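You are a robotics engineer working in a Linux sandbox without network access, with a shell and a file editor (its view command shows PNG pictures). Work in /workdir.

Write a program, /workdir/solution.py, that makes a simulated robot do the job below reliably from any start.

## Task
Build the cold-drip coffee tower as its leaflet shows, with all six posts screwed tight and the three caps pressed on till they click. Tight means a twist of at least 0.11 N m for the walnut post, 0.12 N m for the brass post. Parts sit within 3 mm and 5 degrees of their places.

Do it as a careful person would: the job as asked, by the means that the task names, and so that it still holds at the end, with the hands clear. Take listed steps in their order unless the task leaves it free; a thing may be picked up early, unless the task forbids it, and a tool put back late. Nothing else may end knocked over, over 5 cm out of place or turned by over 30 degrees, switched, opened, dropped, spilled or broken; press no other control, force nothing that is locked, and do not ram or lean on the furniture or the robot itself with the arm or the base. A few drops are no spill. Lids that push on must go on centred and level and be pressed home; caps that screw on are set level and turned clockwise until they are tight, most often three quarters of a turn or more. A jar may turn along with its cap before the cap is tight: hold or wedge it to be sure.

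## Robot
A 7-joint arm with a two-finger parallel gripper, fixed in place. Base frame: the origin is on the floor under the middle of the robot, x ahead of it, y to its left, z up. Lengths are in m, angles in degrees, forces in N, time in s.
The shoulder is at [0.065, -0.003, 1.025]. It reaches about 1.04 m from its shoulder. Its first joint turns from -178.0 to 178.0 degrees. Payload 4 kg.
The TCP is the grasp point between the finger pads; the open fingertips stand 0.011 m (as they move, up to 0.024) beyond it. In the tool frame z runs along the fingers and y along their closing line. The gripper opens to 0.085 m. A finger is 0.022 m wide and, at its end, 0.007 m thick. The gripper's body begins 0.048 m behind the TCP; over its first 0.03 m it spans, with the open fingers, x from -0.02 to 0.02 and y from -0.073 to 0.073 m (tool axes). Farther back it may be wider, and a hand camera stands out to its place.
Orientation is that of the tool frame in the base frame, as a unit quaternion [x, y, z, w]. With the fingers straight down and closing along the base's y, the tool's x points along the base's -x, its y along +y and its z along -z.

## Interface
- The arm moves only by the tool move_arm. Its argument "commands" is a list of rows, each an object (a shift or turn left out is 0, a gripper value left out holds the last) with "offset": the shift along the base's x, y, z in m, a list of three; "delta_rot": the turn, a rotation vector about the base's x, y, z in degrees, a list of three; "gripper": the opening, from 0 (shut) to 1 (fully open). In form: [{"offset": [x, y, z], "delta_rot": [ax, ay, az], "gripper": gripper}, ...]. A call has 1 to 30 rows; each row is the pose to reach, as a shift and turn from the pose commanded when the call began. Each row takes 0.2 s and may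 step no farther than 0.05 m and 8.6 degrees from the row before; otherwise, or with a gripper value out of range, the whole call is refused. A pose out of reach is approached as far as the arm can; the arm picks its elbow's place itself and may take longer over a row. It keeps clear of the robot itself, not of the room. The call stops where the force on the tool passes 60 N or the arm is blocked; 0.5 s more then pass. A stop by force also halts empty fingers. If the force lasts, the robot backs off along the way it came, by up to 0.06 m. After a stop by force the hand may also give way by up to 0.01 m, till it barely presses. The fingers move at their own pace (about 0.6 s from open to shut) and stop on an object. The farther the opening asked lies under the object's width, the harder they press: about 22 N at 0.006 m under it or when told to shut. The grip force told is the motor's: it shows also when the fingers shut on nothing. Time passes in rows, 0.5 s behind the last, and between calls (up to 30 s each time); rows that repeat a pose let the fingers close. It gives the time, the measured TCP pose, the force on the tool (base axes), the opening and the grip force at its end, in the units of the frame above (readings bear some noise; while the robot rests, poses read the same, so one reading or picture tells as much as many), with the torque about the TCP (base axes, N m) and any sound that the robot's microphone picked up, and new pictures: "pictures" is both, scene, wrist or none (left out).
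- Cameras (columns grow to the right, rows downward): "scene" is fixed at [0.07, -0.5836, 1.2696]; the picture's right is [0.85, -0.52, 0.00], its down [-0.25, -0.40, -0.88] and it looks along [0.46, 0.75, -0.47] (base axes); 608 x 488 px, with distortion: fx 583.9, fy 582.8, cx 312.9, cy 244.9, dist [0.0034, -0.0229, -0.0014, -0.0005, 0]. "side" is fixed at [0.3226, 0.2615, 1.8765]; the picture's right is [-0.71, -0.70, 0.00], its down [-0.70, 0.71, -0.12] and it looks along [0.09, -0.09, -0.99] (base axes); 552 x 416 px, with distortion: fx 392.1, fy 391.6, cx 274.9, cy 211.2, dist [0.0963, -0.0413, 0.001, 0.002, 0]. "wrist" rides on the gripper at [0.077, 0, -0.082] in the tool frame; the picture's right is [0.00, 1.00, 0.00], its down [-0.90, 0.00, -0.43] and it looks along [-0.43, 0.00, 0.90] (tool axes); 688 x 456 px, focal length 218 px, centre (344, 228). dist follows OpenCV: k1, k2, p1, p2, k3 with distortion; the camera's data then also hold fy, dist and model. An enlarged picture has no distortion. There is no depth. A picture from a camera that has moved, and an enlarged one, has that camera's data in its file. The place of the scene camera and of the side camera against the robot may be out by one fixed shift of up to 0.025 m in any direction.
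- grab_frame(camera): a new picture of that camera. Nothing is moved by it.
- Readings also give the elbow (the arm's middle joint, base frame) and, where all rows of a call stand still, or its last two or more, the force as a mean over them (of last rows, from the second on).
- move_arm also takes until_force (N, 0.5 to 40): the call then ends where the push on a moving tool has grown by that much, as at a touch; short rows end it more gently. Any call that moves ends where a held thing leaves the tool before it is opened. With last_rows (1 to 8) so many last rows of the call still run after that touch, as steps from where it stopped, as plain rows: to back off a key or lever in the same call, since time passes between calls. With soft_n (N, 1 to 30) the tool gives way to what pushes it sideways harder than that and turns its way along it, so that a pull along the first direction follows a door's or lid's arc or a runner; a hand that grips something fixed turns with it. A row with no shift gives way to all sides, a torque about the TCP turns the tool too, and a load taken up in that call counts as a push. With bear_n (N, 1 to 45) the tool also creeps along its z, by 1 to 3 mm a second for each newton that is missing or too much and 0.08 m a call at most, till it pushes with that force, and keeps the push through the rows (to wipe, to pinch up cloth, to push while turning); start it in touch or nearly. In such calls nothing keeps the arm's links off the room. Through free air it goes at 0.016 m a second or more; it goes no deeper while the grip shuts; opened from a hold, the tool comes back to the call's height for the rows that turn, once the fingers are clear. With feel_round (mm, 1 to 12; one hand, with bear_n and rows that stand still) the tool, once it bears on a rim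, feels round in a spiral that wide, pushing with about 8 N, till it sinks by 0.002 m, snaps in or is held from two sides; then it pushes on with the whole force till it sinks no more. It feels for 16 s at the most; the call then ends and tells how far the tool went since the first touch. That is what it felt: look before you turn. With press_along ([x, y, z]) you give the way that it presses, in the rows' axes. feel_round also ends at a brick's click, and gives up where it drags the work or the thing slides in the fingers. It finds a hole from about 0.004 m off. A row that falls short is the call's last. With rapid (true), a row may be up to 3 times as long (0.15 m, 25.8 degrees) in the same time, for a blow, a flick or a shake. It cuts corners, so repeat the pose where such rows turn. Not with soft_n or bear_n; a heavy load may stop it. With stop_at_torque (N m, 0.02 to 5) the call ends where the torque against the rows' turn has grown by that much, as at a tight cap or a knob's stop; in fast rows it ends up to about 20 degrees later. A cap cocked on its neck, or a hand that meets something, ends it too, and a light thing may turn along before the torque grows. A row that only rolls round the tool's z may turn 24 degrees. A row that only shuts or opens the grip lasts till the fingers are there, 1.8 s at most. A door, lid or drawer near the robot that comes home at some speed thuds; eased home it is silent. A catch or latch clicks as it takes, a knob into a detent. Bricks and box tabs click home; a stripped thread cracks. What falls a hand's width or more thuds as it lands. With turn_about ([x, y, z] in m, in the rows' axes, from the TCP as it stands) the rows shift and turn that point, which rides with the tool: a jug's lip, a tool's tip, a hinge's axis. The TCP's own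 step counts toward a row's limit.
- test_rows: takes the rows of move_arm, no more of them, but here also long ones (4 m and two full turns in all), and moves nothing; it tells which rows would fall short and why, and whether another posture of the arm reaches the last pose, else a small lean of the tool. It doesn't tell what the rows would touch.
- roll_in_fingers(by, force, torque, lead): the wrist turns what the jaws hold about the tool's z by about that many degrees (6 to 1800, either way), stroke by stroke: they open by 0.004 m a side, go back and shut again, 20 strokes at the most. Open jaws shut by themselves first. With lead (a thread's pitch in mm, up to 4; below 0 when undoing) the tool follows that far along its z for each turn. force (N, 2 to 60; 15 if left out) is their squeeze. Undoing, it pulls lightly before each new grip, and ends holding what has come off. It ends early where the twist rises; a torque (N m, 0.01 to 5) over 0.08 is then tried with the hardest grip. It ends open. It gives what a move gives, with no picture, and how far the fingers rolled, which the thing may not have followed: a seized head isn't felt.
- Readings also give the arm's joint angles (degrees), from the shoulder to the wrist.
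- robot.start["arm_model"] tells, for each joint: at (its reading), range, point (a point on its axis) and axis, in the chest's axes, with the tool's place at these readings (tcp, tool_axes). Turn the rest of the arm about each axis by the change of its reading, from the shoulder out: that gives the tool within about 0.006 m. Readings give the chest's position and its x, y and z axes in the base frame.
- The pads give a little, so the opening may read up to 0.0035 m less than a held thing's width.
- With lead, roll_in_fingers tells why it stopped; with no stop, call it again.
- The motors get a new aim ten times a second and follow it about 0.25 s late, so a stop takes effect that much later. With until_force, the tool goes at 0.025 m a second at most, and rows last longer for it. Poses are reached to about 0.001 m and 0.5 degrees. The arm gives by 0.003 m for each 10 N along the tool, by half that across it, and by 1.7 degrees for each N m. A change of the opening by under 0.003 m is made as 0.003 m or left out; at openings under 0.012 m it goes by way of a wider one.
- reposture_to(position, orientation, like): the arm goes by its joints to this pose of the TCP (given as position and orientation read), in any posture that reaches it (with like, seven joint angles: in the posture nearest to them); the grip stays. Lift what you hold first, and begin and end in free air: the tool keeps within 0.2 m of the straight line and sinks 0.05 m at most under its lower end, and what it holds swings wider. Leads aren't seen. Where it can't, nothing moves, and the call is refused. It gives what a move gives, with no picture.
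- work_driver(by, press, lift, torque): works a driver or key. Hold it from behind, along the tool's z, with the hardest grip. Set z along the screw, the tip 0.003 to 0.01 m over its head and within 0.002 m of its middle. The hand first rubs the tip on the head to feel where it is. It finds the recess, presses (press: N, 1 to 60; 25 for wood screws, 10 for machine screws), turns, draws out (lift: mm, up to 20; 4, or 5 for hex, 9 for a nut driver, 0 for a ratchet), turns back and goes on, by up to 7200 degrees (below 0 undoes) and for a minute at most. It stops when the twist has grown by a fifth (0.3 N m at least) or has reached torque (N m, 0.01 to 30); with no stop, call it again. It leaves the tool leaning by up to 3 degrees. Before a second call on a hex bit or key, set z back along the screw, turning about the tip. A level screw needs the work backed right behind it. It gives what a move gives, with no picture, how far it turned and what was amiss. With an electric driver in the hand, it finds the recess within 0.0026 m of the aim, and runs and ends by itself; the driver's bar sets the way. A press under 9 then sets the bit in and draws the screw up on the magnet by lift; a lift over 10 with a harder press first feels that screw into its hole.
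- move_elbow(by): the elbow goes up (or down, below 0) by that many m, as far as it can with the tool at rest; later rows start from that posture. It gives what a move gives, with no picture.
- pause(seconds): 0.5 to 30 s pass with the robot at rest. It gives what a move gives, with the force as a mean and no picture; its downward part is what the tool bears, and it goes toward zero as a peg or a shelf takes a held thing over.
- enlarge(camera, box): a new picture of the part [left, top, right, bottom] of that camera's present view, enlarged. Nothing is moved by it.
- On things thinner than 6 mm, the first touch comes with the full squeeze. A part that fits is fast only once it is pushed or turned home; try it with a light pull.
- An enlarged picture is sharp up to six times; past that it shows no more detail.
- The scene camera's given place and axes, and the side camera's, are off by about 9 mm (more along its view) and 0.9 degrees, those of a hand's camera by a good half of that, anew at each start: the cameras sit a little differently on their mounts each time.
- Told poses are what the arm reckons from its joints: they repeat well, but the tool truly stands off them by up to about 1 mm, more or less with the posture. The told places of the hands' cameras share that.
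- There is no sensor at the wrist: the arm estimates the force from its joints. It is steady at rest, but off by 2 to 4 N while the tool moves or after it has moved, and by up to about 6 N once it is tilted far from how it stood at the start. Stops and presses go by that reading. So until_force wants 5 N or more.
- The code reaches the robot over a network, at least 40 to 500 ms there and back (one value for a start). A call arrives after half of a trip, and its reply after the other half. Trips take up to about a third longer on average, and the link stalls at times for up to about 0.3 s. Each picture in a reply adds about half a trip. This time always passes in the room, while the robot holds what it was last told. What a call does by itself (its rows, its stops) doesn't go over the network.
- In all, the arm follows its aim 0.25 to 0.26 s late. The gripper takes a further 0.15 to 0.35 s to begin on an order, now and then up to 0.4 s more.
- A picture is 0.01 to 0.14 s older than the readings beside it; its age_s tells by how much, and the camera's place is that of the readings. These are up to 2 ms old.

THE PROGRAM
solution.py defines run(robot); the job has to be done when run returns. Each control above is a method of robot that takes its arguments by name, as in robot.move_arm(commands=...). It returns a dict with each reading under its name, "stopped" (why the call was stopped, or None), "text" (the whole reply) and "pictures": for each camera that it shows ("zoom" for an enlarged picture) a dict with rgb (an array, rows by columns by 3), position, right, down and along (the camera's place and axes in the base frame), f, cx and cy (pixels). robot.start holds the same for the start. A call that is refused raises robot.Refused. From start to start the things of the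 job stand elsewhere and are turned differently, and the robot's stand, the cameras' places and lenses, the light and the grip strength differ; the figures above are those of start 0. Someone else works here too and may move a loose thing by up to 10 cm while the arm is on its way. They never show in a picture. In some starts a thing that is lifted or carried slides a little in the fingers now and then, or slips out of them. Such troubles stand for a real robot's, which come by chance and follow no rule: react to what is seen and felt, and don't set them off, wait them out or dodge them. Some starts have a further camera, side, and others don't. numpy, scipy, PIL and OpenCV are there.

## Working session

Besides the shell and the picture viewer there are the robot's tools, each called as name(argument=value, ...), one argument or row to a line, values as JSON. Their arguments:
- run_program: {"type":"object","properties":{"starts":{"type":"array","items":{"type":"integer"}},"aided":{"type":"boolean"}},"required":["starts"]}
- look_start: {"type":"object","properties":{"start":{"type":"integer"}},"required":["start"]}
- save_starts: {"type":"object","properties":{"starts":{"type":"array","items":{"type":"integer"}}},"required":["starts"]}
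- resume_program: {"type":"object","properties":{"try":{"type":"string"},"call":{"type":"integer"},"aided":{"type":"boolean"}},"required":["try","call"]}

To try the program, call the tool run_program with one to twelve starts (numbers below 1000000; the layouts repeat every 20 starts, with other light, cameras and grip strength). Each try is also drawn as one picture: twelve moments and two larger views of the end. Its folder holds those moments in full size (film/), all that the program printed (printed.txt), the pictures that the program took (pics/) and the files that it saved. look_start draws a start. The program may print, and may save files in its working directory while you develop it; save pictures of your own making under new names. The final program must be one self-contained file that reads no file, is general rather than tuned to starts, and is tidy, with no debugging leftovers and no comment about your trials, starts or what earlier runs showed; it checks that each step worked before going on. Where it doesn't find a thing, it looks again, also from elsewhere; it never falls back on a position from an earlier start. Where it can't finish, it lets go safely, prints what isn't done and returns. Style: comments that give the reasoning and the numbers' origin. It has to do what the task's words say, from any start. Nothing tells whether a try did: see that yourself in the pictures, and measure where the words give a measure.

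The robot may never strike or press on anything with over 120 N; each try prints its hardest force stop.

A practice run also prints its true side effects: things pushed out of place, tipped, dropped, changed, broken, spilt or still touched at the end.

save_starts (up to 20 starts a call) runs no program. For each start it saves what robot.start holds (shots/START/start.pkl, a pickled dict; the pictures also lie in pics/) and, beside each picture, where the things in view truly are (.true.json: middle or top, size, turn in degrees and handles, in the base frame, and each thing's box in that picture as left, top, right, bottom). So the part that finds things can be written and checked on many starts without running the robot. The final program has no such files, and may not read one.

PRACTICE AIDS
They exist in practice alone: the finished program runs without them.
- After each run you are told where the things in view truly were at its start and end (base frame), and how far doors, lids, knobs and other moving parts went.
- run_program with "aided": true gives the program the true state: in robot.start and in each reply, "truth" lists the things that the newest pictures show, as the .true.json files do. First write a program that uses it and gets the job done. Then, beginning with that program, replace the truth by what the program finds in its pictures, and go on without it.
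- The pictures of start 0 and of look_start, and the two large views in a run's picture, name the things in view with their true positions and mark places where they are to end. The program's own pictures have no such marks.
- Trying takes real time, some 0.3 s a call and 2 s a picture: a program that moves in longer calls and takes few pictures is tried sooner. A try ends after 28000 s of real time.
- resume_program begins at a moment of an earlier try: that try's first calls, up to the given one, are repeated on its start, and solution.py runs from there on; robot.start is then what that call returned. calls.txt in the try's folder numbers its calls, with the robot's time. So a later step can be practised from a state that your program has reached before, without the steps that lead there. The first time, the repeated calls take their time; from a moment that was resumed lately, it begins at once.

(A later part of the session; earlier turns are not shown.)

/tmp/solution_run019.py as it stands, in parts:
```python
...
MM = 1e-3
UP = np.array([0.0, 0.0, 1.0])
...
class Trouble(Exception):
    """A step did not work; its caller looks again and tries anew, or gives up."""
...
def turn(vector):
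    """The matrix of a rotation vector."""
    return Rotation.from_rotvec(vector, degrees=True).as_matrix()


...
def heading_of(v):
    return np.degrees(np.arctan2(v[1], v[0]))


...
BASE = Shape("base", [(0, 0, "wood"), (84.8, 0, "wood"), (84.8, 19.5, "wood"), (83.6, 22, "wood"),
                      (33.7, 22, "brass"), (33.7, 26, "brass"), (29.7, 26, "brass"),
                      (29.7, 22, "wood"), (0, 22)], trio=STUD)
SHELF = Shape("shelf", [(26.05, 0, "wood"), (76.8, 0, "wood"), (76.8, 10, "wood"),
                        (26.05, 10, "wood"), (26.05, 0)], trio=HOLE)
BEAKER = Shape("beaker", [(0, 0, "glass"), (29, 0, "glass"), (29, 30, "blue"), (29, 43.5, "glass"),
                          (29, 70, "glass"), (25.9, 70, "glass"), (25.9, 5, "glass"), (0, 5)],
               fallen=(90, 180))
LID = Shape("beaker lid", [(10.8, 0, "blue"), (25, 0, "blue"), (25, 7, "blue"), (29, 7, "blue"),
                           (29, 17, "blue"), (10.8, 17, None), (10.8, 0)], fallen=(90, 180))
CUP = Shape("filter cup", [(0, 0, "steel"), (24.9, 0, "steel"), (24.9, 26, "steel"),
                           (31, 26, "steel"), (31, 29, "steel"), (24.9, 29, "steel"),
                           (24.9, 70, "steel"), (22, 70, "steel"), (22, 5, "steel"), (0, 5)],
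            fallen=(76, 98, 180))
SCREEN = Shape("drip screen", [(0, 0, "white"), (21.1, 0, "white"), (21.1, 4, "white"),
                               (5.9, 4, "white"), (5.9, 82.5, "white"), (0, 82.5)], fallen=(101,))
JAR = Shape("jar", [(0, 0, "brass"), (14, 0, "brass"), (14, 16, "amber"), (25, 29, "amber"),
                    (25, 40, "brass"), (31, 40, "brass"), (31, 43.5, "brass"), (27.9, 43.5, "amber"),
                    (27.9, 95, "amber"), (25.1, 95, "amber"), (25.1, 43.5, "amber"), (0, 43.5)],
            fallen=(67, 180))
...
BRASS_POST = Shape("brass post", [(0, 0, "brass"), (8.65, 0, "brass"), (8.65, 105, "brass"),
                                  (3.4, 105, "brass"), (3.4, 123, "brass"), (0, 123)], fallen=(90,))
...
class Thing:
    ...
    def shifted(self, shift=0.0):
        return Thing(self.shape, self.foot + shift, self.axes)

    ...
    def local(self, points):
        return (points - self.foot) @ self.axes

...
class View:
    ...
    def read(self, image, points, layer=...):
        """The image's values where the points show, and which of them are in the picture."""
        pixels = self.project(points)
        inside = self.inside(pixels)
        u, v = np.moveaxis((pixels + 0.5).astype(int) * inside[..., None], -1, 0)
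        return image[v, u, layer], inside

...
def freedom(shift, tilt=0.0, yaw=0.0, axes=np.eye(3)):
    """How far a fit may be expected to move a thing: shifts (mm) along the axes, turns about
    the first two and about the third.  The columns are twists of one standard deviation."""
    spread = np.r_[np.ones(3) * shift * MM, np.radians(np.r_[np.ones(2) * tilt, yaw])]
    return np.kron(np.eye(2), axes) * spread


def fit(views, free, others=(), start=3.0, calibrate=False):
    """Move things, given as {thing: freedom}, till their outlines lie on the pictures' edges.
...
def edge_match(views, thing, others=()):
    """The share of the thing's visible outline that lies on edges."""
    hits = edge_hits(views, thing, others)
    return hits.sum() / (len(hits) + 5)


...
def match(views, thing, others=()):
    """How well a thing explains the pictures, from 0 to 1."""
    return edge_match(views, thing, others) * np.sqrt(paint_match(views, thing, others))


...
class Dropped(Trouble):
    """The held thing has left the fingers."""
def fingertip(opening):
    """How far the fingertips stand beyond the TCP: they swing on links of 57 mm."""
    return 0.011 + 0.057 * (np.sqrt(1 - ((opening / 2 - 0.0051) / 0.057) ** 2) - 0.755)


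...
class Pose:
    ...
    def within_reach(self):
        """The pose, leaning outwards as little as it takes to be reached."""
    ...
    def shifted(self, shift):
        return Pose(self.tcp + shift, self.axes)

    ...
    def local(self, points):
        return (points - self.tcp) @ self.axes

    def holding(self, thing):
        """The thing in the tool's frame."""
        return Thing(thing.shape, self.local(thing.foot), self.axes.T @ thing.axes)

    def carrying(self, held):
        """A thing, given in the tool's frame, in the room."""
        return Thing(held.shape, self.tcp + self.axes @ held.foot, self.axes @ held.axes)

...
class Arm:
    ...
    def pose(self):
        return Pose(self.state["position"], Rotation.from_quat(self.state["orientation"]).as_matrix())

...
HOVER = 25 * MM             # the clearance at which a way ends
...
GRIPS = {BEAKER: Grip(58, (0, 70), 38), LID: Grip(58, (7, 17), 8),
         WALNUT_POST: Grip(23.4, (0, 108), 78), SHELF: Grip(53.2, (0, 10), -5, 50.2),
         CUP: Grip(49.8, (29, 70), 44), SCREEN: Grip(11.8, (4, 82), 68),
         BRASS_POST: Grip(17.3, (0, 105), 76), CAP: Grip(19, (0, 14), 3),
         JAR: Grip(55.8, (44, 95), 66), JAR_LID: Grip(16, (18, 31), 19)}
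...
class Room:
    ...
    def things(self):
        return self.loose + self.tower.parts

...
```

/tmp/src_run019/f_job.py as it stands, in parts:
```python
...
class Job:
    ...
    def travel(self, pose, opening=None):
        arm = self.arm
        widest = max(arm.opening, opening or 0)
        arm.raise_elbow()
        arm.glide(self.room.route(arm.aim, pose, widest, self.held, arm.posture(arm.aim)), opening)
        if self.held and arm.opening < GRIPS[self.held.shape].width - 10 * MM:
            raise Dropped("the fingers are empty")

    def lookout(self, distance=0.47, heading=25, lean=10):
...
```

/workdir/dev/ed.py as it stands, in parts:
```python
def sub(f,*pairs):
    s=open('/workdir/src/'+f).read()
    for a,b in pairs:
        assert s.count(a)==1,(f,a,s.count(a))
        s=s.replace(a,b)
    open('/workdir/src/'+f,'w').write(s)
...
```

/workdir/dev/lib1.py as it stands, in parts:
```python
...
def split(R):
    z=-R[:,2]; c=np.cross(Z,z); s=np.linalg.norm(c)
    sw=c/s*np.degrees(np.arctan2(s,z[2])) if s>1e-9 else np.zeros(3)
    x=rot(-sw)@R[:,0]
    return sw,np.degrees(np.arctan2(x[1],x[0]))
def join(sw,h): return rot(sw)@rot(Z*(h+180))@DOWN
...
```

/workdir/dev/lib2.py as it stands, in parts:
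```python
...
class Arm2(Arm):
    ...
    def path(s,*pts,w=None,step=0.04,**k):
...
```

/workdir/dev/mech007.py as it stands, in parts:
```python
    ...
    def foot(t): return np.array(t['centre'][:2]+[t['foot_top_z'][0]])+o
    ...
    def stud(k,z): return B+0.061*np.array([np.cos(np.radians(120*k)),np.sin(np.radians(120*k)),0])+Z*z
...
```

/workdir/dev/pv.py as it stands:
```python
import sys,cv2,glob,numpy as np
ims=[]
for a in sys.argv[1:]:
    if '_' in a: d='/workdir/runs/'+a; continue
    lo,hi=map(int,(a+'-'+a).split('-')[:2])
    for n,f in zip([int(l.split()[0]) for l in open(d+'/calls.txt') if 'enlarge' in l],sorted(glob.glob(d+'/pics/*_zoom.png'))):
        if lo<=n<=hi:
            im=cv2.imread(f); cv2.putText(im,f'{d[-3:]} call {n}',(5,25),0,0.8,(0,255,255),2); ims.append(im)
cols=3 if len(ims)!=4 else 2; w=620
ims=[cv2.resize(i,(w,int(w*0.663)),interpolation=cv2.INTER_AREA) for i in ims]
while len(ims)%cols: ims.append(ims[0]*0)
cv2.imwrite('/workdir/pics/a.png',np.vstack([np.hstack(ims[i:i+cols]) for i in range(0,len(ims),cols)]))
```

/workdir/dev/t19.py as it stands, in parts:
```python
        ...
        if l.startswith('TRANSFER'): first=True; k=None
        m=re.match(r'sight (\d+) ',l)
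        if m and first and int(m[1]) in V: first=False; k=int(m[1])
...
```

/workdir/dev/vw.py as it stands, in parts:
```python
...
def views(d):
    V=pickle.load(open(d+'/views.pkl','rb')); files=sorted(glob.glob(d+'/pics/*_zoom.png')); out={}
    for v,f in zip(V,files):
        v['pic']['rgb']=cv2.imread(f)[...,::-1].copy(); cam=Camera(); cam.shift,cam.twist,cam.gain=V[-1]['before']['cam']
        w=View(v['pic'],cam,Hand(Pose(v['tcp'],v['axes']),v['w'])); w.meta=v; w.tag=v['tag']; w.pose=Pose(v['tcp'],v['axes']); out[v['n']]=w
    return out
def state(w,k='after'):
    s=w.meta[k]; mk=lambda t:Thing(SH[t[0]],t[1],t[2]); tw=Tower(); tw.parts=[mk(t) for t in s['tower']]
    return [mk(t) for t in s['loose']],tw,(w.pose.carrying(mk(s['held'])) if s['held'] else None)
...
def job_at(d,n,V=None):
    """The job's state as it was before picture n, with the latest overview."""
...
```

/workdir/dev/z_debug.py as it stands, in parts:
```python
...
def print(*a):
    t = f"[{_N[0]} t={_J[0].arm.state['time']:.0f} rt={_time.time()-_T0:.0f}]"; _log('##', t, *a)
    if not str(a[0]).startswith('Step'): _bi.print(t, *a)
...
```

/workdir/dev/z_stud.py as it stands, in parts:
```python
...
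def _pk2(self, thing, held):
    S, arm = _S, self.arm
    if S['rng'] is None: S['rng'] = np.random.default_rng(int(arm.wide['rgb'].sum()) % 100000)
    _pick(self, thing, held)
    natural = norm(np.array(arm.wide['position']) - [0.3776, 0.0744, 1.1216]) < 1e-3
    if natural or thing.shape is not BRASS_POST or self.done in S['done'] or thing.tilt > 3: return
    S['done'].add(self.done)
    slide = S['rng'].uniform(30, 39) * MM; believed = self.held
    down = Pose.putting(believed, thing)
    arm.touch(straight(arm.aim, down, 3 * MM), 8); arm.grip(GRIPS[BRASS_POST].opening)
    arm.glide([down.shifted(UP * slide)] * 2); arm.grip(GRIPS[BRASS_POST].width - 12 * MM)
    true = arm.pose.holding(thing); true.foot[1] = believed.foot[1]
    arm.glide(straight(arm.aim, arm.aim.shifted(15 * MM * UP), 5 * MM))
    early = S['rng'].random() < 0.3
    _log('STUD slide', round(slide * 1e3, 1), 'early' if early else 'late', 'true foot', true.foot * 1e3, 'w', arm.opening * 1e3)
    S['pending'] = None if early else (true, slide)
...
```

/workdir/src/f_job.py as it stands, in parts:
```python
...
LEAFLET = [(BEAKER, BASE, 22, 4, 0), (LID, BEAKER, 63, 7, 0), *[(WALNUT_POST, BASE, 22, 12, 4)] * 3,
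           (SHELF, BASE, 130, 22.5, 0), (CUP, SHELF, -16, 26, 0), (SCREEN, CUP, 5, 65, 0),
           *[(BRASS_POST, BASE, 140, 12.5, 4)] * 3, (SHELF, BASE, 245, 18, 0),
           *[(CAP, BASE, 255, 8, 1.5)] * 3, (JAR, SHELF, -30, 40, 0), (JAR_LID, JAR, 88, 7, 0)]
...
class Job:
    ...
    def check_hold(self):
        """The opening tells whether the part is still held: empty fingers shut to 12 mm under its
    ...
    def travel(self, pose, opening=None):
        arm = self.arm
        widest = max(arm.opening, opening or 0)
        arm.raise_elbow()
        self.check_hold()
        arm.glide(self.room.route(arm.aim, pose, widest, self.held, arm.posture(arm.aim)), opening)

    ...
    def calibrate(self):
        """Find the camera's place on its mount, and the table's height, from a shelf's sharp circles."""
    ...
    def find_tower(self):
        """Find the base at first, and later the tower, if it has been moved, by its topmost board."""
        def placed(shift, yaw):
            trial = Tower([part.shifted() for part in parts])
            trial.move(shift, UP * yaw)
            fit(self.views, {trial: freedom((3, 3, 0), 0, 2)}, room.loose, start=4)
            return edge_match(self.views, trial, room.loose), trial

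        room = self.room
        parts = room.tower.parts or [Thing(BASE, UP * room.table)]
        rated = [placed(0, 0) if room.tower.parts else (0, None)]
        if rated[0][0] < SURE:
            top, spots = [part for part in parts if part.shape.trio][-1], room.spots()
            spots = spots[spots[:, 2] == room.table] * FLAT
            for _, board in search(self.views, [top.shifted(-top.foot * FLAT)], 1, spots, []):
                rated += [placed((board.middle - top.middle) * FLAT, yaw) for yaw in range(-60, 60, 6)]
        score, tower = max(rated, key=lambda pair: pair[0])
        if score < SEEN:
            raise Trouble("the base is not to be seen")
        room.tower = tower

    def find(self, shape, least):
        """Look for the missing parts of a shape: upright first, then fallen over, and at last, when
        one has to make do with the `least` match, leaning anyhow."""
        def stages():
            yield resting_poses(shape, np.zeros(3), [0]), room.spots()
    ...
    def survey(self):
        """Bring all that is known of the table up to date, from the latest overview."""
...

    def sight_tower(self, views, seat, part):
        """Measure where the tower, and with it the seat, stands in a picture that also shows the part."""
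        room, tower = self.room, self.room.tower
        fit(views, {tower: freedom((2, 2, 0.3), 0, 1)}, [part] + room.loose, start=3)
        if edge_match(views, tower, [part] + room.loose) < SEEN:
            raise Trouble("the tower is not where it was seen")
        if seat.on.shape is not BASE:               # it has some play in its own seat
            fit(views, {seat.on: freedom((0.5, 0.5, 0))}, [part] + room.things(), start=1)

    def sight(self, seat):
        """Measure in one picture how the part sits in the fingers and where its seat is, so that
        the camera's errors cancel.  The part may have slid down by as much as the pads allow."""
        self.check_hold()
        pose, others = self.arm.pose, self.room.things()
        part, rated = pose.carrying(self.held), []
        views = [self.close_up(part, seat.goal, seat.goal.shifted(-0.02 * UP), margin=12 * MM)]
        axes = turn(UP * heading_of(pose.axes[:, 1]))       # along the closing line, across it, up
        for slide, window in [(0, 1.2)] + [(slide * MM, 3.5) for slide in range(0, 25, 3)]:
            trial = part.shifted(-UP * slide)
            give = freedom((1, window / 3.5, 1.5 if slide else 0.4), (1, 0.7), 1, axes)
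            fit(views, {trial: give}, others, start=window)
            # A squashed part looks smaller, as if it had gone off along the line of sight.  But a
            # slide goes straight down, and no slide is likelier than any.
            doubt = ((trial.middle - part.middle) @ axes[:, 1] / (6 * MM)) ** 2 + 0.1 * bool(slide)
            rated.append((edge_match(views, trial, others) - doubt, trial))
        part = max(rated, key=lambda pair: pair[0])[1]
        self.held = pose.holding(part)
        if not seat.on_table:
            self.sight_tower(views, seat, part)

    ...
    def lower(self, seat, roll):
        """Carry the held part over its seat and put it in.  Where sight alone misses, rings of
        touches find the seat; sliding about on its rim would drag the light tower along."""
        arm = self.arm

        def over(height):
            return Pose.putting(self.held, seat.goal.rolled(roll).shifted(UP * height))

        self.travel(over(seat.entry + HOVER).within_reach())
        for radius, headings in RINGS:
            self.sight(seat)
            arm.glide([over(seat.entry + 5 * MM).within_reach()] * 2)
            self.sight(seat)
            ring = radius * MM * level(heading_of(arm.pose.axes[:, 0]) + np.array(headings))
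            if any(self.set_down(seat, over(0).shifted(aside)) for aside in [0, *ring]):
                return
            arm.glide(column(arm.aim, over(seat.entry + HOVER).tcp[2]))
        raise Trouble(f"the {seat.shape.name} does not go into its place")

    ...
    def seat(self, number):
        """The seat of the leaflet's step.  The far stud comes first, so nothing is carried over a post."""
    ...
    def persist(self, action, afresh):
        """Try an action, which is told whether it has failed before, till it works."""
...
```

```bash
cd /workdir; for r in runs/01[89]_* runs/02*; do echo "$r $(stat -c %y $r/pics/000_scene.png | cut -c12-19) $(ls -t $r/pics/*zoom.png | head -1 | xargs stat -c %y | cut -c12-19) $(stat -c %y $r/calls.txt | cut -c12-19) $(stat -c %y $r/solution.py | cut -c12-19) $(tail -1 $r/calls.txt)"; done; nproc; uptime; grep -n -E "STUD|HOLD|^sight|^accept|POKE|LOWERED|^##|TRANSFER|confirm|^survey|brass post@" runs/021_start103/dbg.txt | tail -42 | cut -c1-200
```

```text
runs/018_start100 00:00:00 00:00:00 00:00:00 11:23:32 371 1568.2 s move_arm
runs/018_start103 00:00:00 00:00:00 00:00:00 11:23:30 397 1575.5 s move_arm
runs/018_start117 00:00:00 00:00:00 00:00:00 11:23:30 465 1825.5 s move_arm
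runs/018_start118 00:00:00 00:00:00 00:00:00 11:23:29 439 1675.6 s move_arm
runs/019_start120 00:00:00 00:00:00 00:00:00 12:02:50 373 1797.9 s move_arm
runs/019_start121 00:00:00 00:00:00 00:00:00 12:03:44 339 1583.4 s move_arm
runs/019_start122 00:00:00 00:00:00 00:00:00 12:02:54 347 1567.7 s move_arm
runs/019_start123 00:00:00 00:00:00 00:00:00 12:03:43 374 1701.8 s move_arm
runs/019_start126 00:00:00 00:00:00 00:00:00 12:03:49 377 1693.9 s move_arm
runs/019_start128 00:00:00 00:00:00 00:00:00 12:02:54 370 1673.2 s move_arm
runs/019_start131 00:00:00 00:00:00 00:00:00 12:04:42 407 1811.1 s move_arm
runs/019_start132 00:00:00 00:00:00 00:00:00 12:04:45 383 1724.0 s move_arm
runs/019_start135 00:00:00 00:00:00 00:00:00 12:03:49 388 1707.5 s move_arm
runs/019_start136 00:00:00 00:00:00 00:00:00 12:04:41 343 1556.2 s move_arm
runs/019_start137 00:00:00 00:00:00 00:00:00 12:02:53 366 1669.2 s move_arm
runs/019_start138 00:00:00 00:00:00 00:00:00 12:04:35 375 1720.0 s move_arm
runs/020_start124 00:00:00 00:00:00 00:00:00 13:13:16 473 2196.1 s move_arm
runs/020_start125 00:00:00 00:00:00 00:00:00 13:12:39 361 1597.6 s move_arm
runs/020_start127 00:00:00 00:00:00 00:00:00 13:13:14 343 1608.1 s move_arm
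runs/020_start129 00:00:00 00:00:00 00:00:00 13:13:13 366 1638.6 s move_arm
runs/020_start130 00:00:00 00:00:00 00:00:00 13:12:38 373 1678.8 s move_arm
runs/020_start133 00:00:00 00:00:00 00:00:00 13:12:40 361 1737.8 s move_arm
runs/020_start134 00:00:00 00:00:00 00:00:00 13:12:39 342 1621.8 s move_arm
runs/020_start139 00:00:00 00:00:00 00:00:00 13:13:13 340 1623.5 s move_arm
runs/021_start100 00:00:00 00:00:00 00:00:00 14:55:17 466 1867.9 s move_arm
runs/021_start103 00:00:00 00:00:00 00:00:00 14:55:17 518 1683.2 s move_arm
runs/021_start117 00:00:00 00:00:00 00:00:00 14:55:13 519 1982.4 s move_arm
runs/021_start124 00:00:00 00:00:00 00:00:00 14:55:16 378 1790.8 s move_arm
2
 16:08:16 up 21:06,  0 users,  load average: 0.02, 0.24, 0.45
463:sight 365 held moved [-0.9  1.9 -0. ] [-1.  -0.1 -0.1] goal [585.3 141.6 888.9] moved [0.3 0.  0.1] yaw -0.3 e=0.62 p=0.46 tower=0.43
466:HOLD moved [-0.  0.  0.]
467:sight 367 held moved [-1.   0.  -0.2] [-0.1 -0.7  0. ] goal [585.3 141.6 889. ] moved [-0.1  0.   0. ] yaw -0.4 e=0.67 p=0.45 tower=0.46
471:POKE brass post False
474:POKE brass post False
477:POKE brass post False
480:POKE brass post False
482:POKE brass post True
483:LOWERED brass post foot off [2.3 1.6 6.1] tilt 0.1
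486:## [379 t=1372 rt=3204]   the brass post does not sit in its place
498:survey board 2142 tower ('base@[616.5 194.6 749. ] tilt 0.0 h0', np.float64(0.1), np.float64(0.54)) 
505:     brass post@[572.5 140.7 887.8] tilt 0.4 h-158 0.45
508:confirm 403 brass post@[571.8 140.7 889. ] tilt 0.0 h0 m=0.47 e=0.61
509:TRANSFER brass post@[571.8 140.7 889. ] tilt 0.0 h0 -> brass post@[586.1 141.7 889. ] tilt 0.0 h0 lean 0/0 [ 0.  75.2  0.4] [ 0.  76.7 -0.1]
511:confirm 405 brass post@[572.4 140.5 889. ] tilt 0.2 h60 m=0.47 e=0.64
516:sight 410 held moved [-0.   0.3 -0. ] [ 0.1 -0.   0. ] goal [585.7 141.6 889. ] moved [-0.4 -0.1  0. ] yaw -0.3 e=0.76 p=0.59 tower=0.47
519:sight 412 held moved [-0.3 -0.2 -0. ] [ 0.1 -0.   0. ] goal [585.1 141.8 889. ] moved [-0.6  0.2 -0. ] yaw -0.3 e=0.80 p=0.54 tower=0.45
522:POKE brass post True
523:LOWERED brass post foot off [0.9 0.1 3.7] tilt 0.1
526:accept 416 brass post [4.1 2.3 4. ] tilt 0.4 m=0.50
527:## [416 t=1459 rt=3331]   the brass post does not sit in its place
539:survey board 2142 tower ('base@[616.2 194.2 749.1] tilt 0.0 h0', np.float64(-0.2), np.float64(0.54)) 
546:     brass post@[585.7 141.5 891.8] tilt 0.1 h47 0.44
549:confirm 440 brass post@[585.4 141.8 889.1] tilt 0.0 h5 m=0.37 e=0.49
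550:accept 441 brass post [6.9 0.2 0.9] tilt 0.4 m=0.32
551:## [441 t=1511 rt=3405]   the brass post does not sit in its place
563:survey board 2142 tower ('base@[616.2 194.3 749. ] tilt 0.0 h0', np.float64(-0.2), np.float64(0.53)) 
570:     brass post@[585.6 141.3 891.4] tilt 0.2 h106 0.44
573:confirm 465 brass post@[585.7 141.7 889. ] tilt 0.0 h19 m=0.39 e=0.50
574:accept 466 brass post [7.  0.  1.2] tilt 0.4 m=0.34
575:## [466 t=1566 rt=3480]   the brass post does not sit in its place
587:survey board 2142 tower ('base@[616.2 194.2 749. ] tilt 0.0 h0', np.float64(-0.2), np.float64(0.54)) 
594:     brass post@[585.7 141.4 891.6] tilt 0.1 h85 0.46
597:confirm 490 brass post@[585.5 141.6 889. ] tilt 0.0 h63 m=0.36 e=0.48
598:accept 491 brass post [7.  0.1 1. ] tilt 0.4 m=0.33
599:## [491 t=1621 rt=3558]   the brass post does not sit in its place
611:survey board 2142 tower ('base@[616.2 194.5 749. ] tilt 0.0 h0', np.float64(-0.2), np.float64(0.53)) 
618:     brass post@[586.1 141.9 890.7] tilt 0.1 h33 0.46
621:confirm 515 brass post@[585.8 141.8 889. ] tilt 0.0 h-12 m=0.38 e=0.50
622:accept 516 brass post [7.  0.  1.1] tilt 0.4 m=0.33
623:## [516 t=1676 rt=3630]   the brass post does not sit in its place
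624:## [516 t=1676 rt=3630] Giving up, as 6 attempts have failed.  Not done: brass post, shelf, cap, cap, cap, jar, jar lid
```

```bash
cd /workdir && export OMP_NUM_THREADS=1 OPENBLAS_NUM_THREADS=1 && cat dev/vw.py; python dev/pv.py 021_start103 410-416 438-441 
```

```text
from ld import *
def views(d):
    V=pickle.load(open(d+'/views.pkl','rb')); files=sorted(glob.glob(d+'/pics/*_zoom.png')); out={}
    for v,f in zip(V,files):
        v['pic']['rgb']=cv2.imread(f)[...,::-1].copy(); cam=Camera(); cam.shift,cam.twist,cam.gain=V[-1]['before']['cam']
        w=View(v['pic'],cam,Hand(Pose(v['tcp'],v['axes']),v['w'])); w.meta=v; w.tag=v['tag']; w.pose=Pose(v['tcp'],v['axes']); out[v['n']]=w
    return out
def state(w,k='after'):
    s=w.meta[k]; mk=lambda t:Thing(SH[t[0]],t[1],t[2]); tw=Tower(); tw.parts=[mk(t) for t in s['tower']]
    return [mk(t) for t in s['loose']],tw,(w.pose.carrying(mk(s['held'])) if s['held'] else None)
def overlay(w,k='after'):
    L,tw,h=state(w,k); return draw(w,L+tw.parts+([h] if h else []))
if __name__=='__main__':
    ims=[]; C={}
    for a in sys.argv[1:]:
        if '_' in a: d='/workdir/runs/'+a; V=views(d)
        else: ims.append(lab(overlay(V[int(a)]),f'{d[-3:]} {a} {V[int(a)].tag}'))
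    sheet(ims,cols=min(3,len(ims)) if len(ims)!=4 else 2,w=688 if len(ims)<7 else 600)
def job_at(d,n,V=None):
    """The job's state as it was before picture n, with the latest overview."""
    V=V or views(d); ks=[k for k in V if V[k].tag=='overview']; last=[k for k in ks if k<n][-9:]
    VS=[V[k] for k in last]
    if last[0]!=ks[0]:
        for v,k in zip(VS,ks[:9]): v.before=V[k]
    VS+=[V[k] for k in V if V[k].tag=='look_around' and last[-1]<k<n]
    w=V[min([k for k in V if k>=n] or [max(V)])]; L,tw,h=state(w,'before')
    job=Job.__new__(Job); job.views=VS; job.refuted=[]; room=job.room=Room(); s=w.meta['before']; room.table=s['table']; room.board=s['board']; room.loose=L; room.tower=tw
    room.find_edges([V[k] for k in ks[:9]]); job.held=h and w.pose.holding(h); job.V=V
    return job
```

View /workdir/pics/a.png

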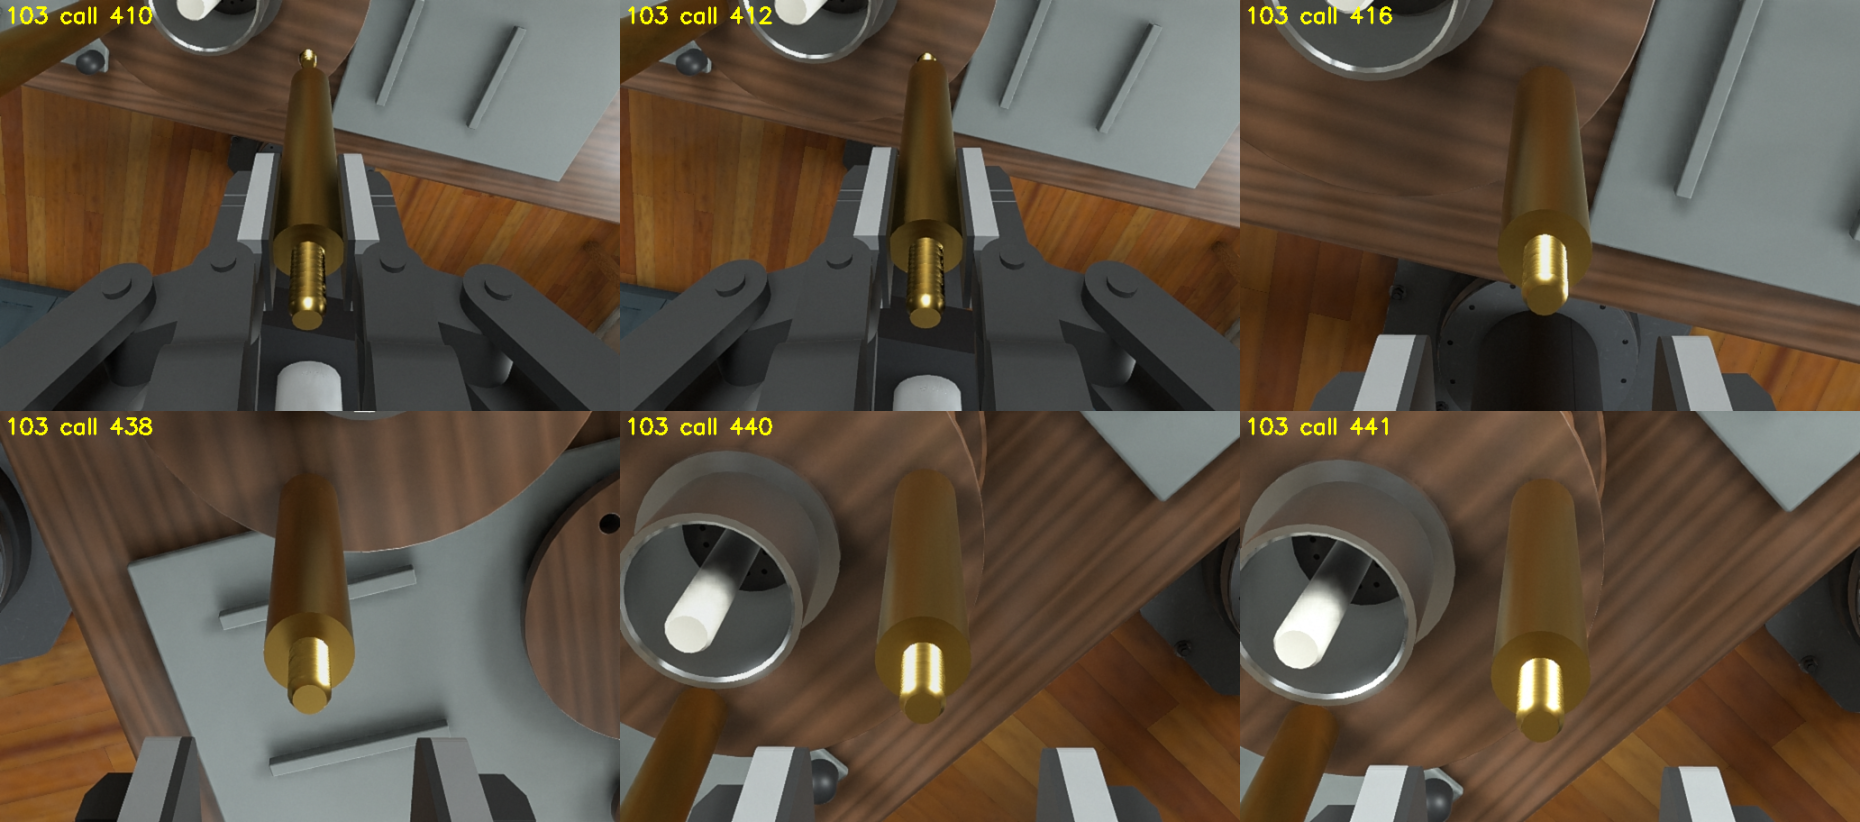

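```bash
cd /workdir/dev && export OMP_NUM_THREADS=1 OPENBLAS_NUM_THREADS=1 && cat > t45.py <<'E'
from vw import *
import re
for s in (100,103,117):
    d=f'/workdir/runs/021_start{s}'; V=views(d); true=None; n=0
    for l in open(d+'/dbg.txt'):
        m=re.match(r'STUD slide \S+ \w+ true foot \[(.*)\]',l)
        if m: true=np.array(m.group(1).split(),float); n=0
        m=re.match(r'sight (\d+)',l)
        if m and true is not None and n<2:
            w=V[int(m.group(1))]; n+=1
            L,tw,part=state(w,'before'); others=L+tw.parts; pose=w.pose
            axes = turn(UP * heading_of(pose.axes[:, 1])); out=[]
            for slide, window in [(0, 1.2)] + [(slide * MM, 3.5) for slide in range(0, 19, 3)]:
                trial = part.shifted(-UP * slide)
                give = freedom((1, window / 3.5, 1.5 if slide else 0.4), (1, 0.7), 1, axes)
                fit([w], {trial: give}, others, start=window)
                doubt = ((trial.middle - part.middle) @ axes[:, 1] / (6 * MM)) ** 2
                h=pose.holding(trial).foot*1e3
                out.append(f"{h[2]-true[2]:+.1f}/{h[0]-true[0]:+.1f}:{edge_match([w], trial, others) - doubt:.2f}")
            print(s,m.group(1),'  '.join(out))
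E
python t45.py &
cd /workdir/dev; export OMP_NUM_THREADS=1 OPENBLAS_NUM_THREADS=1; python vw.py 021_start103 412 416 441 379; wait
```

```text
100 213 -2.6/+0.0:0.65  -2.8/+0.5:0.62  -0.3/-0.3:0.65  +1.4/-1.0:0.58  +6.6/-0.2:0.59  +8.7/-0.3:0.59  +12.7/-0.1:0.54  +15.5/-0.1:0.54
100 215 -2.3/+0.6:0.69  -2.5/+1.0:0.69  -0.1/+0.3:0.69  +3.3/-0.5:0.64  +6.2/-1.1:0.65  +8.8/-1.7:0.61  +12.6/-1.4:0.59  +14.7/-1.9:0.57
100 263 -3.6/+0.6:0.59  -3.5/+1.1:0.60  -0.6/+0.1:0.65  +1.2/-0.6:0.57  +5.4/+0.1:0.59  +8.6/-0.0:0.58  +11.5/+0.0:0.56  +14.4/-0.0:0.55
100 265 -3.5/+1.3:0.64  -3.5/+1.4:0.64  -1.4/+0.8:0.63  +0.4/+0.0:0.53  +4.9/-0.7:0.58  +7.5/-1.4:0.55  +11.2/+0.2:0.52  +14.1/+0.2:0.50
100 314 -3.9/+1.1:0.57  -3.9/+1.2:0.59  -0.7/+0.4:0.65  +1.1/-0.3:0.64  +2.9/-0.9:0.54  +8.0/-0.3:0.60  +10.9/-0.1:0.58  +14.1/-0.3:0.55
100 316 -3.9/+1.3:0.74  -3.9/+1.4:0.74  -1.7/+0.8:0.69  +0.1/+0.2:0.63  +4.6/-0.6:0.66  +6.9/-1.2:0.62  +9.8/-1.7:0.60  +14.0/+1.1:0.55
103 182 -7.7/+1.8:0.63  -7.9/+2.1:0.64  -3.2/+1.1:0.64  -1.4/+0.5:0.70  +0.4/-0.2:0.67  +2.2/-0.9:0.57  +7.5/+0.1:0.61  +10.3/+0.2:0.57
103 184 -8.1/+2.0:0.52  -7.9/+0.9:0.55  -6.4/+0.5:0.52  -1.8/+0.1:0.58  +0.4/+0.2:0.58  +2.4/-0.4:0.54  +5.8/+0.3:0.46  +9.7/+0.2:0.48
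103 290 -4.9/+1.3:0.62  -4.9/+2.1:0.55  -1.3/+0.9:0.70  +0.4/+0.2:0.65  +3.3/-0.7:0.59  +7.4/+0.4:0.61  +10.4/+0.4:0.58  +13.4/+0.6:0.55
103 292 -4.9/+2.4:0.56  -4.9/+2.7:0.55  -1.1/+1.9:0.63  +0.6/+1.2:0.59  +3.1/+0.4:0.54  +6.8/-0.3:0.53  +9.3/-1.0:0.49  +13.2/+1.7:0.46
103 341 -8.0/+2.1:0.60  -8.0/+2.4:0.60  -3.7/+1.3:0.64  -1.6/+0.5:0.68  +0.3/-0.4:0.67  +2.3/-1.2:0.61  +6.2/-0.9:0.61  +9.8/-1.8:0.60
103 343 -7.8/+3.4:0.69  -7.8/+3.7:0.70  -5.2/+2.7:0.68  -1.3/+1.7:0.76  +0.9/+0.9:0.76  +2.8/+0.0:0.74  +4.7/-0.8:0.63  +10.5/+0.6:0.62
117 183 -9.7/+0.3:0.57  -9.7/+1.4:0.58  -6.7/+0.6:0.58  -3.2/-0.1:0.65  -1.4/-0.8:0.64  +0.4/-1.5:0.55  +5.5/-0.8:0.59  +7.6/-1.0:0.57
117 185 -9.7/+1.1:0.58  -9.7/+2.3:0.60  -6.7/+3.4:0.61  -2.4/+2.8:0.69  -0.7/+2.1:0.68  +1.1/+1.5:0.61  +5.6/+0.7:0.62  +7.5/+0.0:0.57
117 295 -8.7/+0.8:0.63  -8.9/+1.1:0.63  -5.8/+0.3:0.63  -2.5/-0.3:0.72  -0.7/-1.0:0.66  +1.1/-1.7:0.53  +6.6/-0.3:0.62  +8.9/-0.5:0.60
117 297 -8.6/+0.5:0.60  -8.6/+2.9:0.58  -5.6/+1.9:0.61  -1.7/+1.2:0.68  +0.0/+0.6:0.67  +1.8/-0.1:0.57  +5.1/-0.8:0.54  +9.1/+0.7:0.53
117 393 -1.6/-0.8:0.69  -1.7/+1.4:0.69  +1.0/+0.6:0.67  +4.4/-0.2:0.65  +7.5/-0.2:0.67  +10.6/+0.1:0.64  +13.9/+0.0:0.63  +16.5/-0.1:0.61
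117 395 -1.4/+2.1:0.74  -1.6/+2.4:0.73  +0.5/+1.6:0.69  +4.0/+0.9:0.67  +6.9/+0.5:0.66  +9.9/+0.2:0.64  +12.9/-0.3:0.63  +16.2/+1.2:0.61
```

View /workdir/pics/a.png

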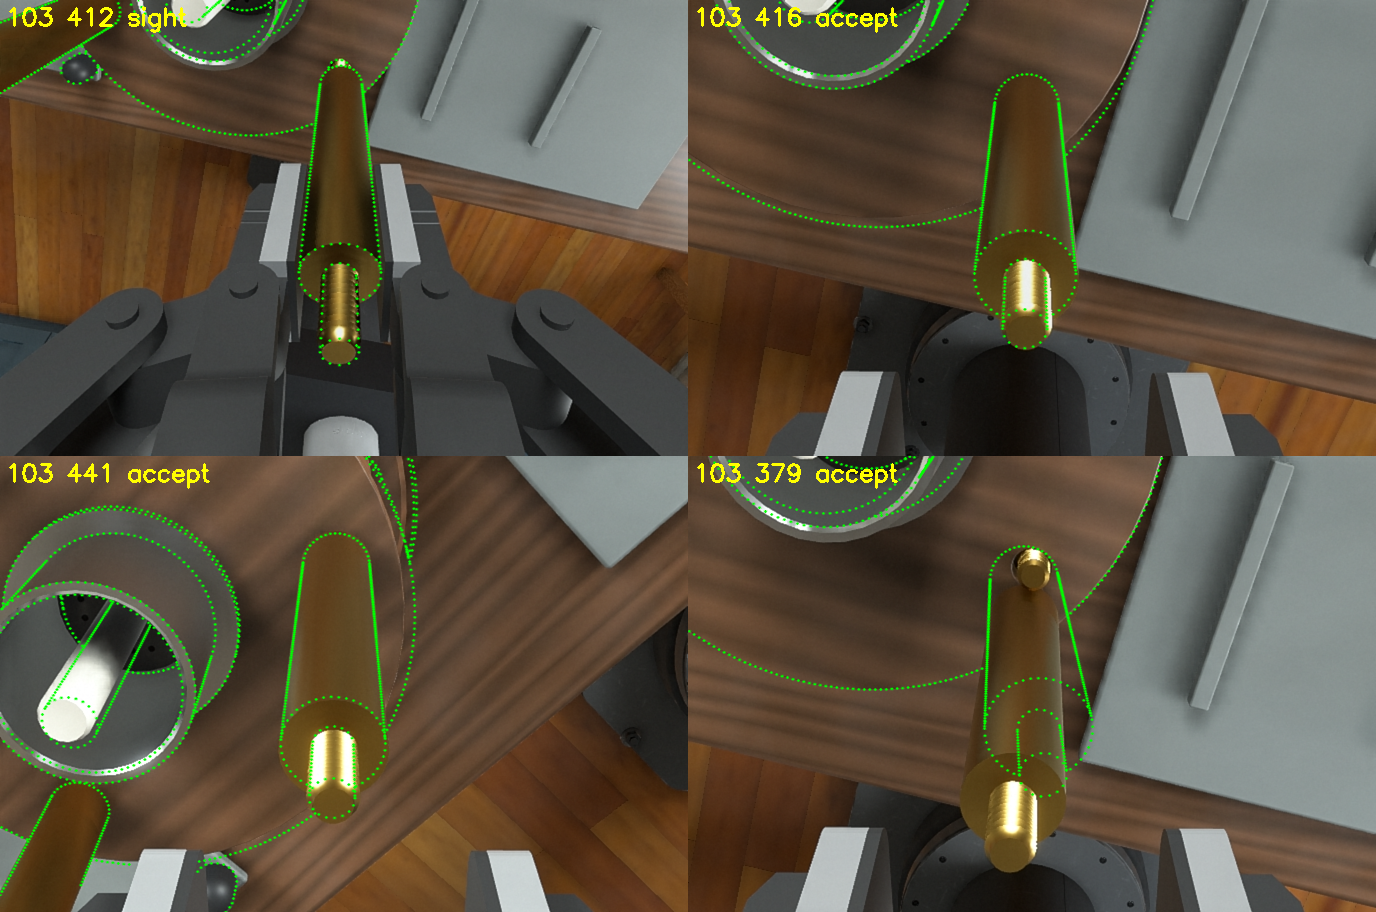

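```bash
cd /workdir/dev && export OMP_NUM_THREADS=1 OPENBLAS_NUM_THREADS=1 && cat > t46.py <<'E'
from vw import *
d='/workdir/runs/021_start103'; V=views(d)
def rel(tw): return '  '.join(f"{p.shape.name[:3]}{np.round((p.foot-tw.parts[0].foot)[:2]*1e3,1)}" for p in tw.parts if p.shape in (BEAKER,LID,SHELF,CUP,SCREEN))
for n in (171,182,290,296,341,410,416,440,441):
    L,tw,h=state(V[n],'after'); print(n,V[n].tag,tw.parts[0].foot*1e3,round(heading_of(tw.parts[0].axes[:,0]),1),rel(tw))
job=job_at(d,438,V); room=job.room
for part in room.tower.parts:
    if part.shape in (BEAKER,LID,SHELF,CUP,SCREEN):
        f=part.foot.copy(); fit(job.views,{part:freedom((1,1,0))},room.things(),start=2); print(part.shape.name,(part.foot-f)*1e3)
print(rel(room.tower))
for n in (416,441):
  for mode in ('as is','cup refit','no cup','start 2','start 1.5'):
    w=V[n]; L,tw,h=state(w,'before'); f=tw.parts[0].foot.copy()
    if mode=='cup refit':
        for p,q in zip(tw.parts,room.tower.parts):
            if p.shape is CUP: p.foot=f+q.foot-room.tower.parts[0].foot
    if mode=='no cup': L+= [p for p in tw.parts if p.shape is CUP]; tw.parts=[p for p in tw.parts if p.shape is not CUP]
    e0=edge_match([w],tw,L)
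    fit([w], {tw: freedom((2, 2, 0.3), 0, 1)}, L, start=float(mode.split()[1]) if 'start' in mode else 3)
    print(n,mode,(tw.parts[0].foot-f)*1e3,round(heading_of(tw.parts[0].axes[:,0]),1),round(e0,2),round(edge_match([w],tw,L),2))
E
python t46.py
```

```text
171 pick [617.38 198.23 748.74] 1.2 bea[-0.2  0.3]  bea[-0.1 -0.2]  she[0.1 0.9]  fil[1.2 1.4]  dri[0.4 1.5]
182 sight [619.85 199.23 748.65] 0.7 bea[-0.2  0.3]  bea[-0.1 -0.2]  she[0.1 0.9]  fil[1.2 1.4]  dri[0.4 1.5]
290 sight [619.78 197.34 748.76] 1.0 bea[-0.2  0.3]  bea[-0.1 -0.2]  she[0.1 0.9]  fil[1.2 1.4]  dri[0.4 1.5]
296 accept [614.62 196.69 748.76] 5.4 bea[-0.2  0.2]  bea[-0.1 -0.2]  she[0.1 0.9]  fil[1.1 1.5]  dri[0.3 1.5]
341 sight [616.47 196.55 748.85] 1.5 bea[-0.2  0.3]  bea[-0.1 -0.2]  she[0.1 0.9]  fil[1.2 1.4]  dri[0.4 1.5]
410 sight [616.42 194.25 749.  ] -0.3 bea[-0.2  0.3]  bea[-0.1 -0.2]  she[0.1 0.9]  fil[1.2 1.4]  dri[0.4 1.5]
416 accept [612.57 192.49 749.07] -0.3 bea[-0.2  0.3]  bea[-0.1 -0.2]  she[0.1 0.9]  fil[1.2 1.4]  dri[0.4 1.5]
440 inspect [612.56 192.33 749.03] -4.0 bea[-0.1  0.3]  bea[-0.1 -0.1]  she[0.2 0.9]  fil[1.3 1.3]  dri[0.5 1.4]
441 accept [612.56 192.33 749.03] -4.0 bea[-0.1  0.3]  bea[-0.1 -0.1]  she[0.2 0.9]  fil[1.3 1.3]  dri[0.5 1.4]
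beaker [ 0.18 -0.5   0.  ]
beaker lid [0. 0. 0.]
shelf [-0.5  -0.35  0.  ]
filter cup [-3.44 -1.97  0.  ]
drip screen [-1.97 -1.42  0.  ]
bea[ 0.  -0.2]  bea[-0.1 -0.2]  she[-0.4  0.5]  fil[-2.2 -0.6]  dri[-1.6  0. ]
416 as is [-3.3  -1.96  0.07] -0.3 0.27 0.43
416 cup refit [0.01 0.11 0.09] -0.0 0.54 0.53
416 no cup [-0.61 -0.54  0.02] -0.3 0.32 0.57
416 start 2 [-0.78 -0.09 -0.04] -0.3 0.27 0.4
416 start 1.5 [-0.74 -0.12 -0.03] -0.3 0.27 0.4
441 as is [-3.59 -1.91 -0.03] -4.0 0.25 0.46
441 cup refit [-0.07 -0.16  0.02] -0.4 0.53 0.56
441 no cup [-0.34 -0.52 -0.03] -0.7 0.41 0.53
441 start 2 [-0.69 -0.84 -0.  ] -1.2 0.25 0.32
441 start 1.5 [-0.75 -0.78 -0.02] -1.2 0.25 0.32
```

```bash
cd /workdir && export OMP_NUM_THREADS=1 OPENBLAS_NUM_THREADS=1 && cp /tmp/src_run019/f_job.py src/f_job.py && python - <<'E'
import sys; sys.path.insert(0,'dev')
from ed import *
sub('f_job.py',
('''        if self.held and arm.opening < GRIPS[self.held.shape].width - 10 * MM:
            raise Dropped("the fingers are empty")
''',''),
('''        room.tower = tower

''','''        room.tower = tower
        for part in tower.parts:        # these two hang in a shelf's hole, where a jolt can shift them
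            if part.shape in (CUP, JAR):
                fit(self.views, {part: freedom((1, 1, 0))}, room.things(), start=2)

'''),
('''    def sight_tower(self, views, seat, part):
''','''    def check_hold(self, seat):
        """Empty fingers shut to 12 mm under the part's width.  They may also have caught a sliding
        brass post by its M8 stud.  It swivels there, so it has to be put down and taken anew; till
        then it counts as hanging as low as it can, by the stud's last 5 mm."""
        held, opening = self.held, self.arm.opening
        if opening < GRIPS[held.shape].width - 10.5 * MM:
            raise Dropped("the fingers are empty")
        if held.shape is BRASS_POST and opening < 9 * MM:
            tips = held.local([0, 0, fingertip(opening)])[2]
            held.foot = held.foot - held.axis * (BRASS_POST.height - 5 * MM - tips)
            if not seat.on_table:
                raise Trouble("the brass post has slid down to its stud")

    def sight_tower(self, views, seat, part):
'''),
('''        pose, others = self.arm.pose, self.room.things()
        part, rated = pose.carrying(self.held), []
''','''        self.check_hold(seat)
        pose, others = self.arm.pose, self.room.things()
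        part, rated = pose.carrying(self.held), []
'''),
('''        self.travel(over(seat.entry + HOVER).within_reach())
''','''        self.check_hold(seat)
        self.travel(over(seat.entry + HOVER).within_reach())
'''))
E
cat > dev/z_stud2.py <<'E'
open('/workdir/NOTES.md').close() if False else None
exec(open('/dev/null').read())
LEAFLET[:] = [(BRASS_POST, BASE, 22, 12, 4)] * 2 + LEAFLET
def _build(self):
    self.persist(lambda _: (self.calibrate(), self.survey()), lambda: None)
    for number in range(1):
        self.persist(functools.partial(self.step, number), self.recover); self.done += 1; print('OK', number)
Job.build = _build
Job.screw = lambda self, post: None
Job.missing = lambda self, shape: max(0, sum(s[0] is shape for s in LEAFLET[2:]) - sum(t.shape is shape for t in self.room.things()))
_run2 = run
def run(robot):
    _run2(robot); raise RuntimeError('short test over')
E
sed -i 1,2d dev/z_stud2.py; sed -i 's/uniform(30, 39)/uniform(30, 40)/; s/natural = .*/natural = False/' dev/z_stud.py; cat dev/z_stud.py dev/z_stud2.py > /tmp/z.py; sh dev/mk.sh d /tmp/z.py; diff /tmp/src_run019/f_job.py src/f_job.py
```

```text
2038 solution.py
40,41d39
<         if self.held and arm.opening < GRIPS[self.held.shape].width - 10 * MM:
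<             raise Dropped("the fingers are empty")
140a139,141
>         for part in tower.parts:        # these two hang in a shelf's hole, where a jolt can shift them
>             if part.shape in (CUP, JAR):
>                 fit(self.views, {part: freedom((1, 1, 0))}, room.things(), start=2)
250a252,264
>     def check_hold(self, seat):
>         """Empty fingers shut to 12 mm under the part's width.  They may also have caught a sliding
>         brass post by its M8 stud.  It swivels there, so it has to be put down and taken anew; till
>         then it counts as hanging as low as it can, by the stud's last 5 mm."""
>         held, opening = self.held, self.arm.opening
>         if opening < GRIPS[held.shape].width - 10.5 * MM:
>             raise Dropped("the fingers are empty")
>         if held.shape is BRASS_POST and opening < 9 * MM:
>             tips = held.local([0, 0, fingertip(opening)])[2]
>             held.foot = held.foot - held.axis * (BRASS_POST.height - 5 * MM - tips)
>             if not seat.on_table:
>                 raise Trouble("the brass post has slid down to its stud")
> 
262a277
>         self.check_hold(seat)
309a325
>         self.check_hold(seat)
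```

```bash
cd /workdir/dev && export OMP_NUM_THREADS=1 OPENBLAS_NUM_THREADS=1 && cat > t47.py <<'E'
from vw import *
for d in sys.argv[1:]:
    V=views(d); ks=[k for k in V if V[k].tag=='overview']
    for last in ks[8::9]:
        if last==max(V): continue
        job=job_at(d,last+1,V); room=job.room; out=[]
        for part in room.tower.parts:
            if part.shape in (CUP,JAR):
                f=part.foot.copy(); fit(job.views[:9],{part:freedom((1,1,0))},room.things(),start=2)
                out.append(f"{part.shape.name} moved {(part.foot-f)[:2]*1e3} now {(part.foot-room.tower.parts[0].foot)[:2]*1e3}")
        if out: print(d[-12:],last,len(room.tower.parts),out,flush=True)
E
timeout 100 python t47.py ../runs/021_start100 ../runs/021_start117 ../runs/015_start10[1268] & cd /workdir/dev; timeout 100 python t47.py ../runs/018_* ../runs/017_* ../runs/015_start11*; wait
```

```text
021_start100 180 8 ['filter cup moved [ 0.03 -0.32] now [1.52 0.35]']
021_start100 239 9 ['filter cup moved [-0.02 -0.31] now [1.33 0.37]']
021_start100 289 10 ['filter cup moved [ 0.52 -0.29] now [1.87 0.39]']
021_start100 340 11 ['filter cup moved [ 0.37 -0.39] now [1.72 0.3 ]']
018_start117 317 12 ['filter cup moved [1.34 0.08] now [2.34 0.46]']
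021_start117 252 9 ['filter cup moved [-0.7   0.07] now [-0.51  0.86]']
021_start117 355 10 ['filter cup moved [-0.57 -0.13] now [-0.4   0.66]']
015_start102 180 8 ['filter cup moved [ 0.08 -0.31] now [0.54 0.17]']
015_start112 348 15 ['filter cup moved [ 1.2  -0.15] now [1.98 0.66]']
015_start112 378 15 ['filter cup moved [ 1.26 -0.25] now [2.04 0.56]']
015_start112 405 15 ['filter cup moved [ 1.35 -0.23] now [2.13 0.58]']
015_start112 435 15 ['filter cup moved [ 1.34 -0.23] now [2.12 0.59]']
015_start115 365 17 ['filter cup moved [ 0.33 -0.31] now [1.5  0.48]', 'jar moved [-0.19  0.13] now [ 0.48 -0.05]']
```

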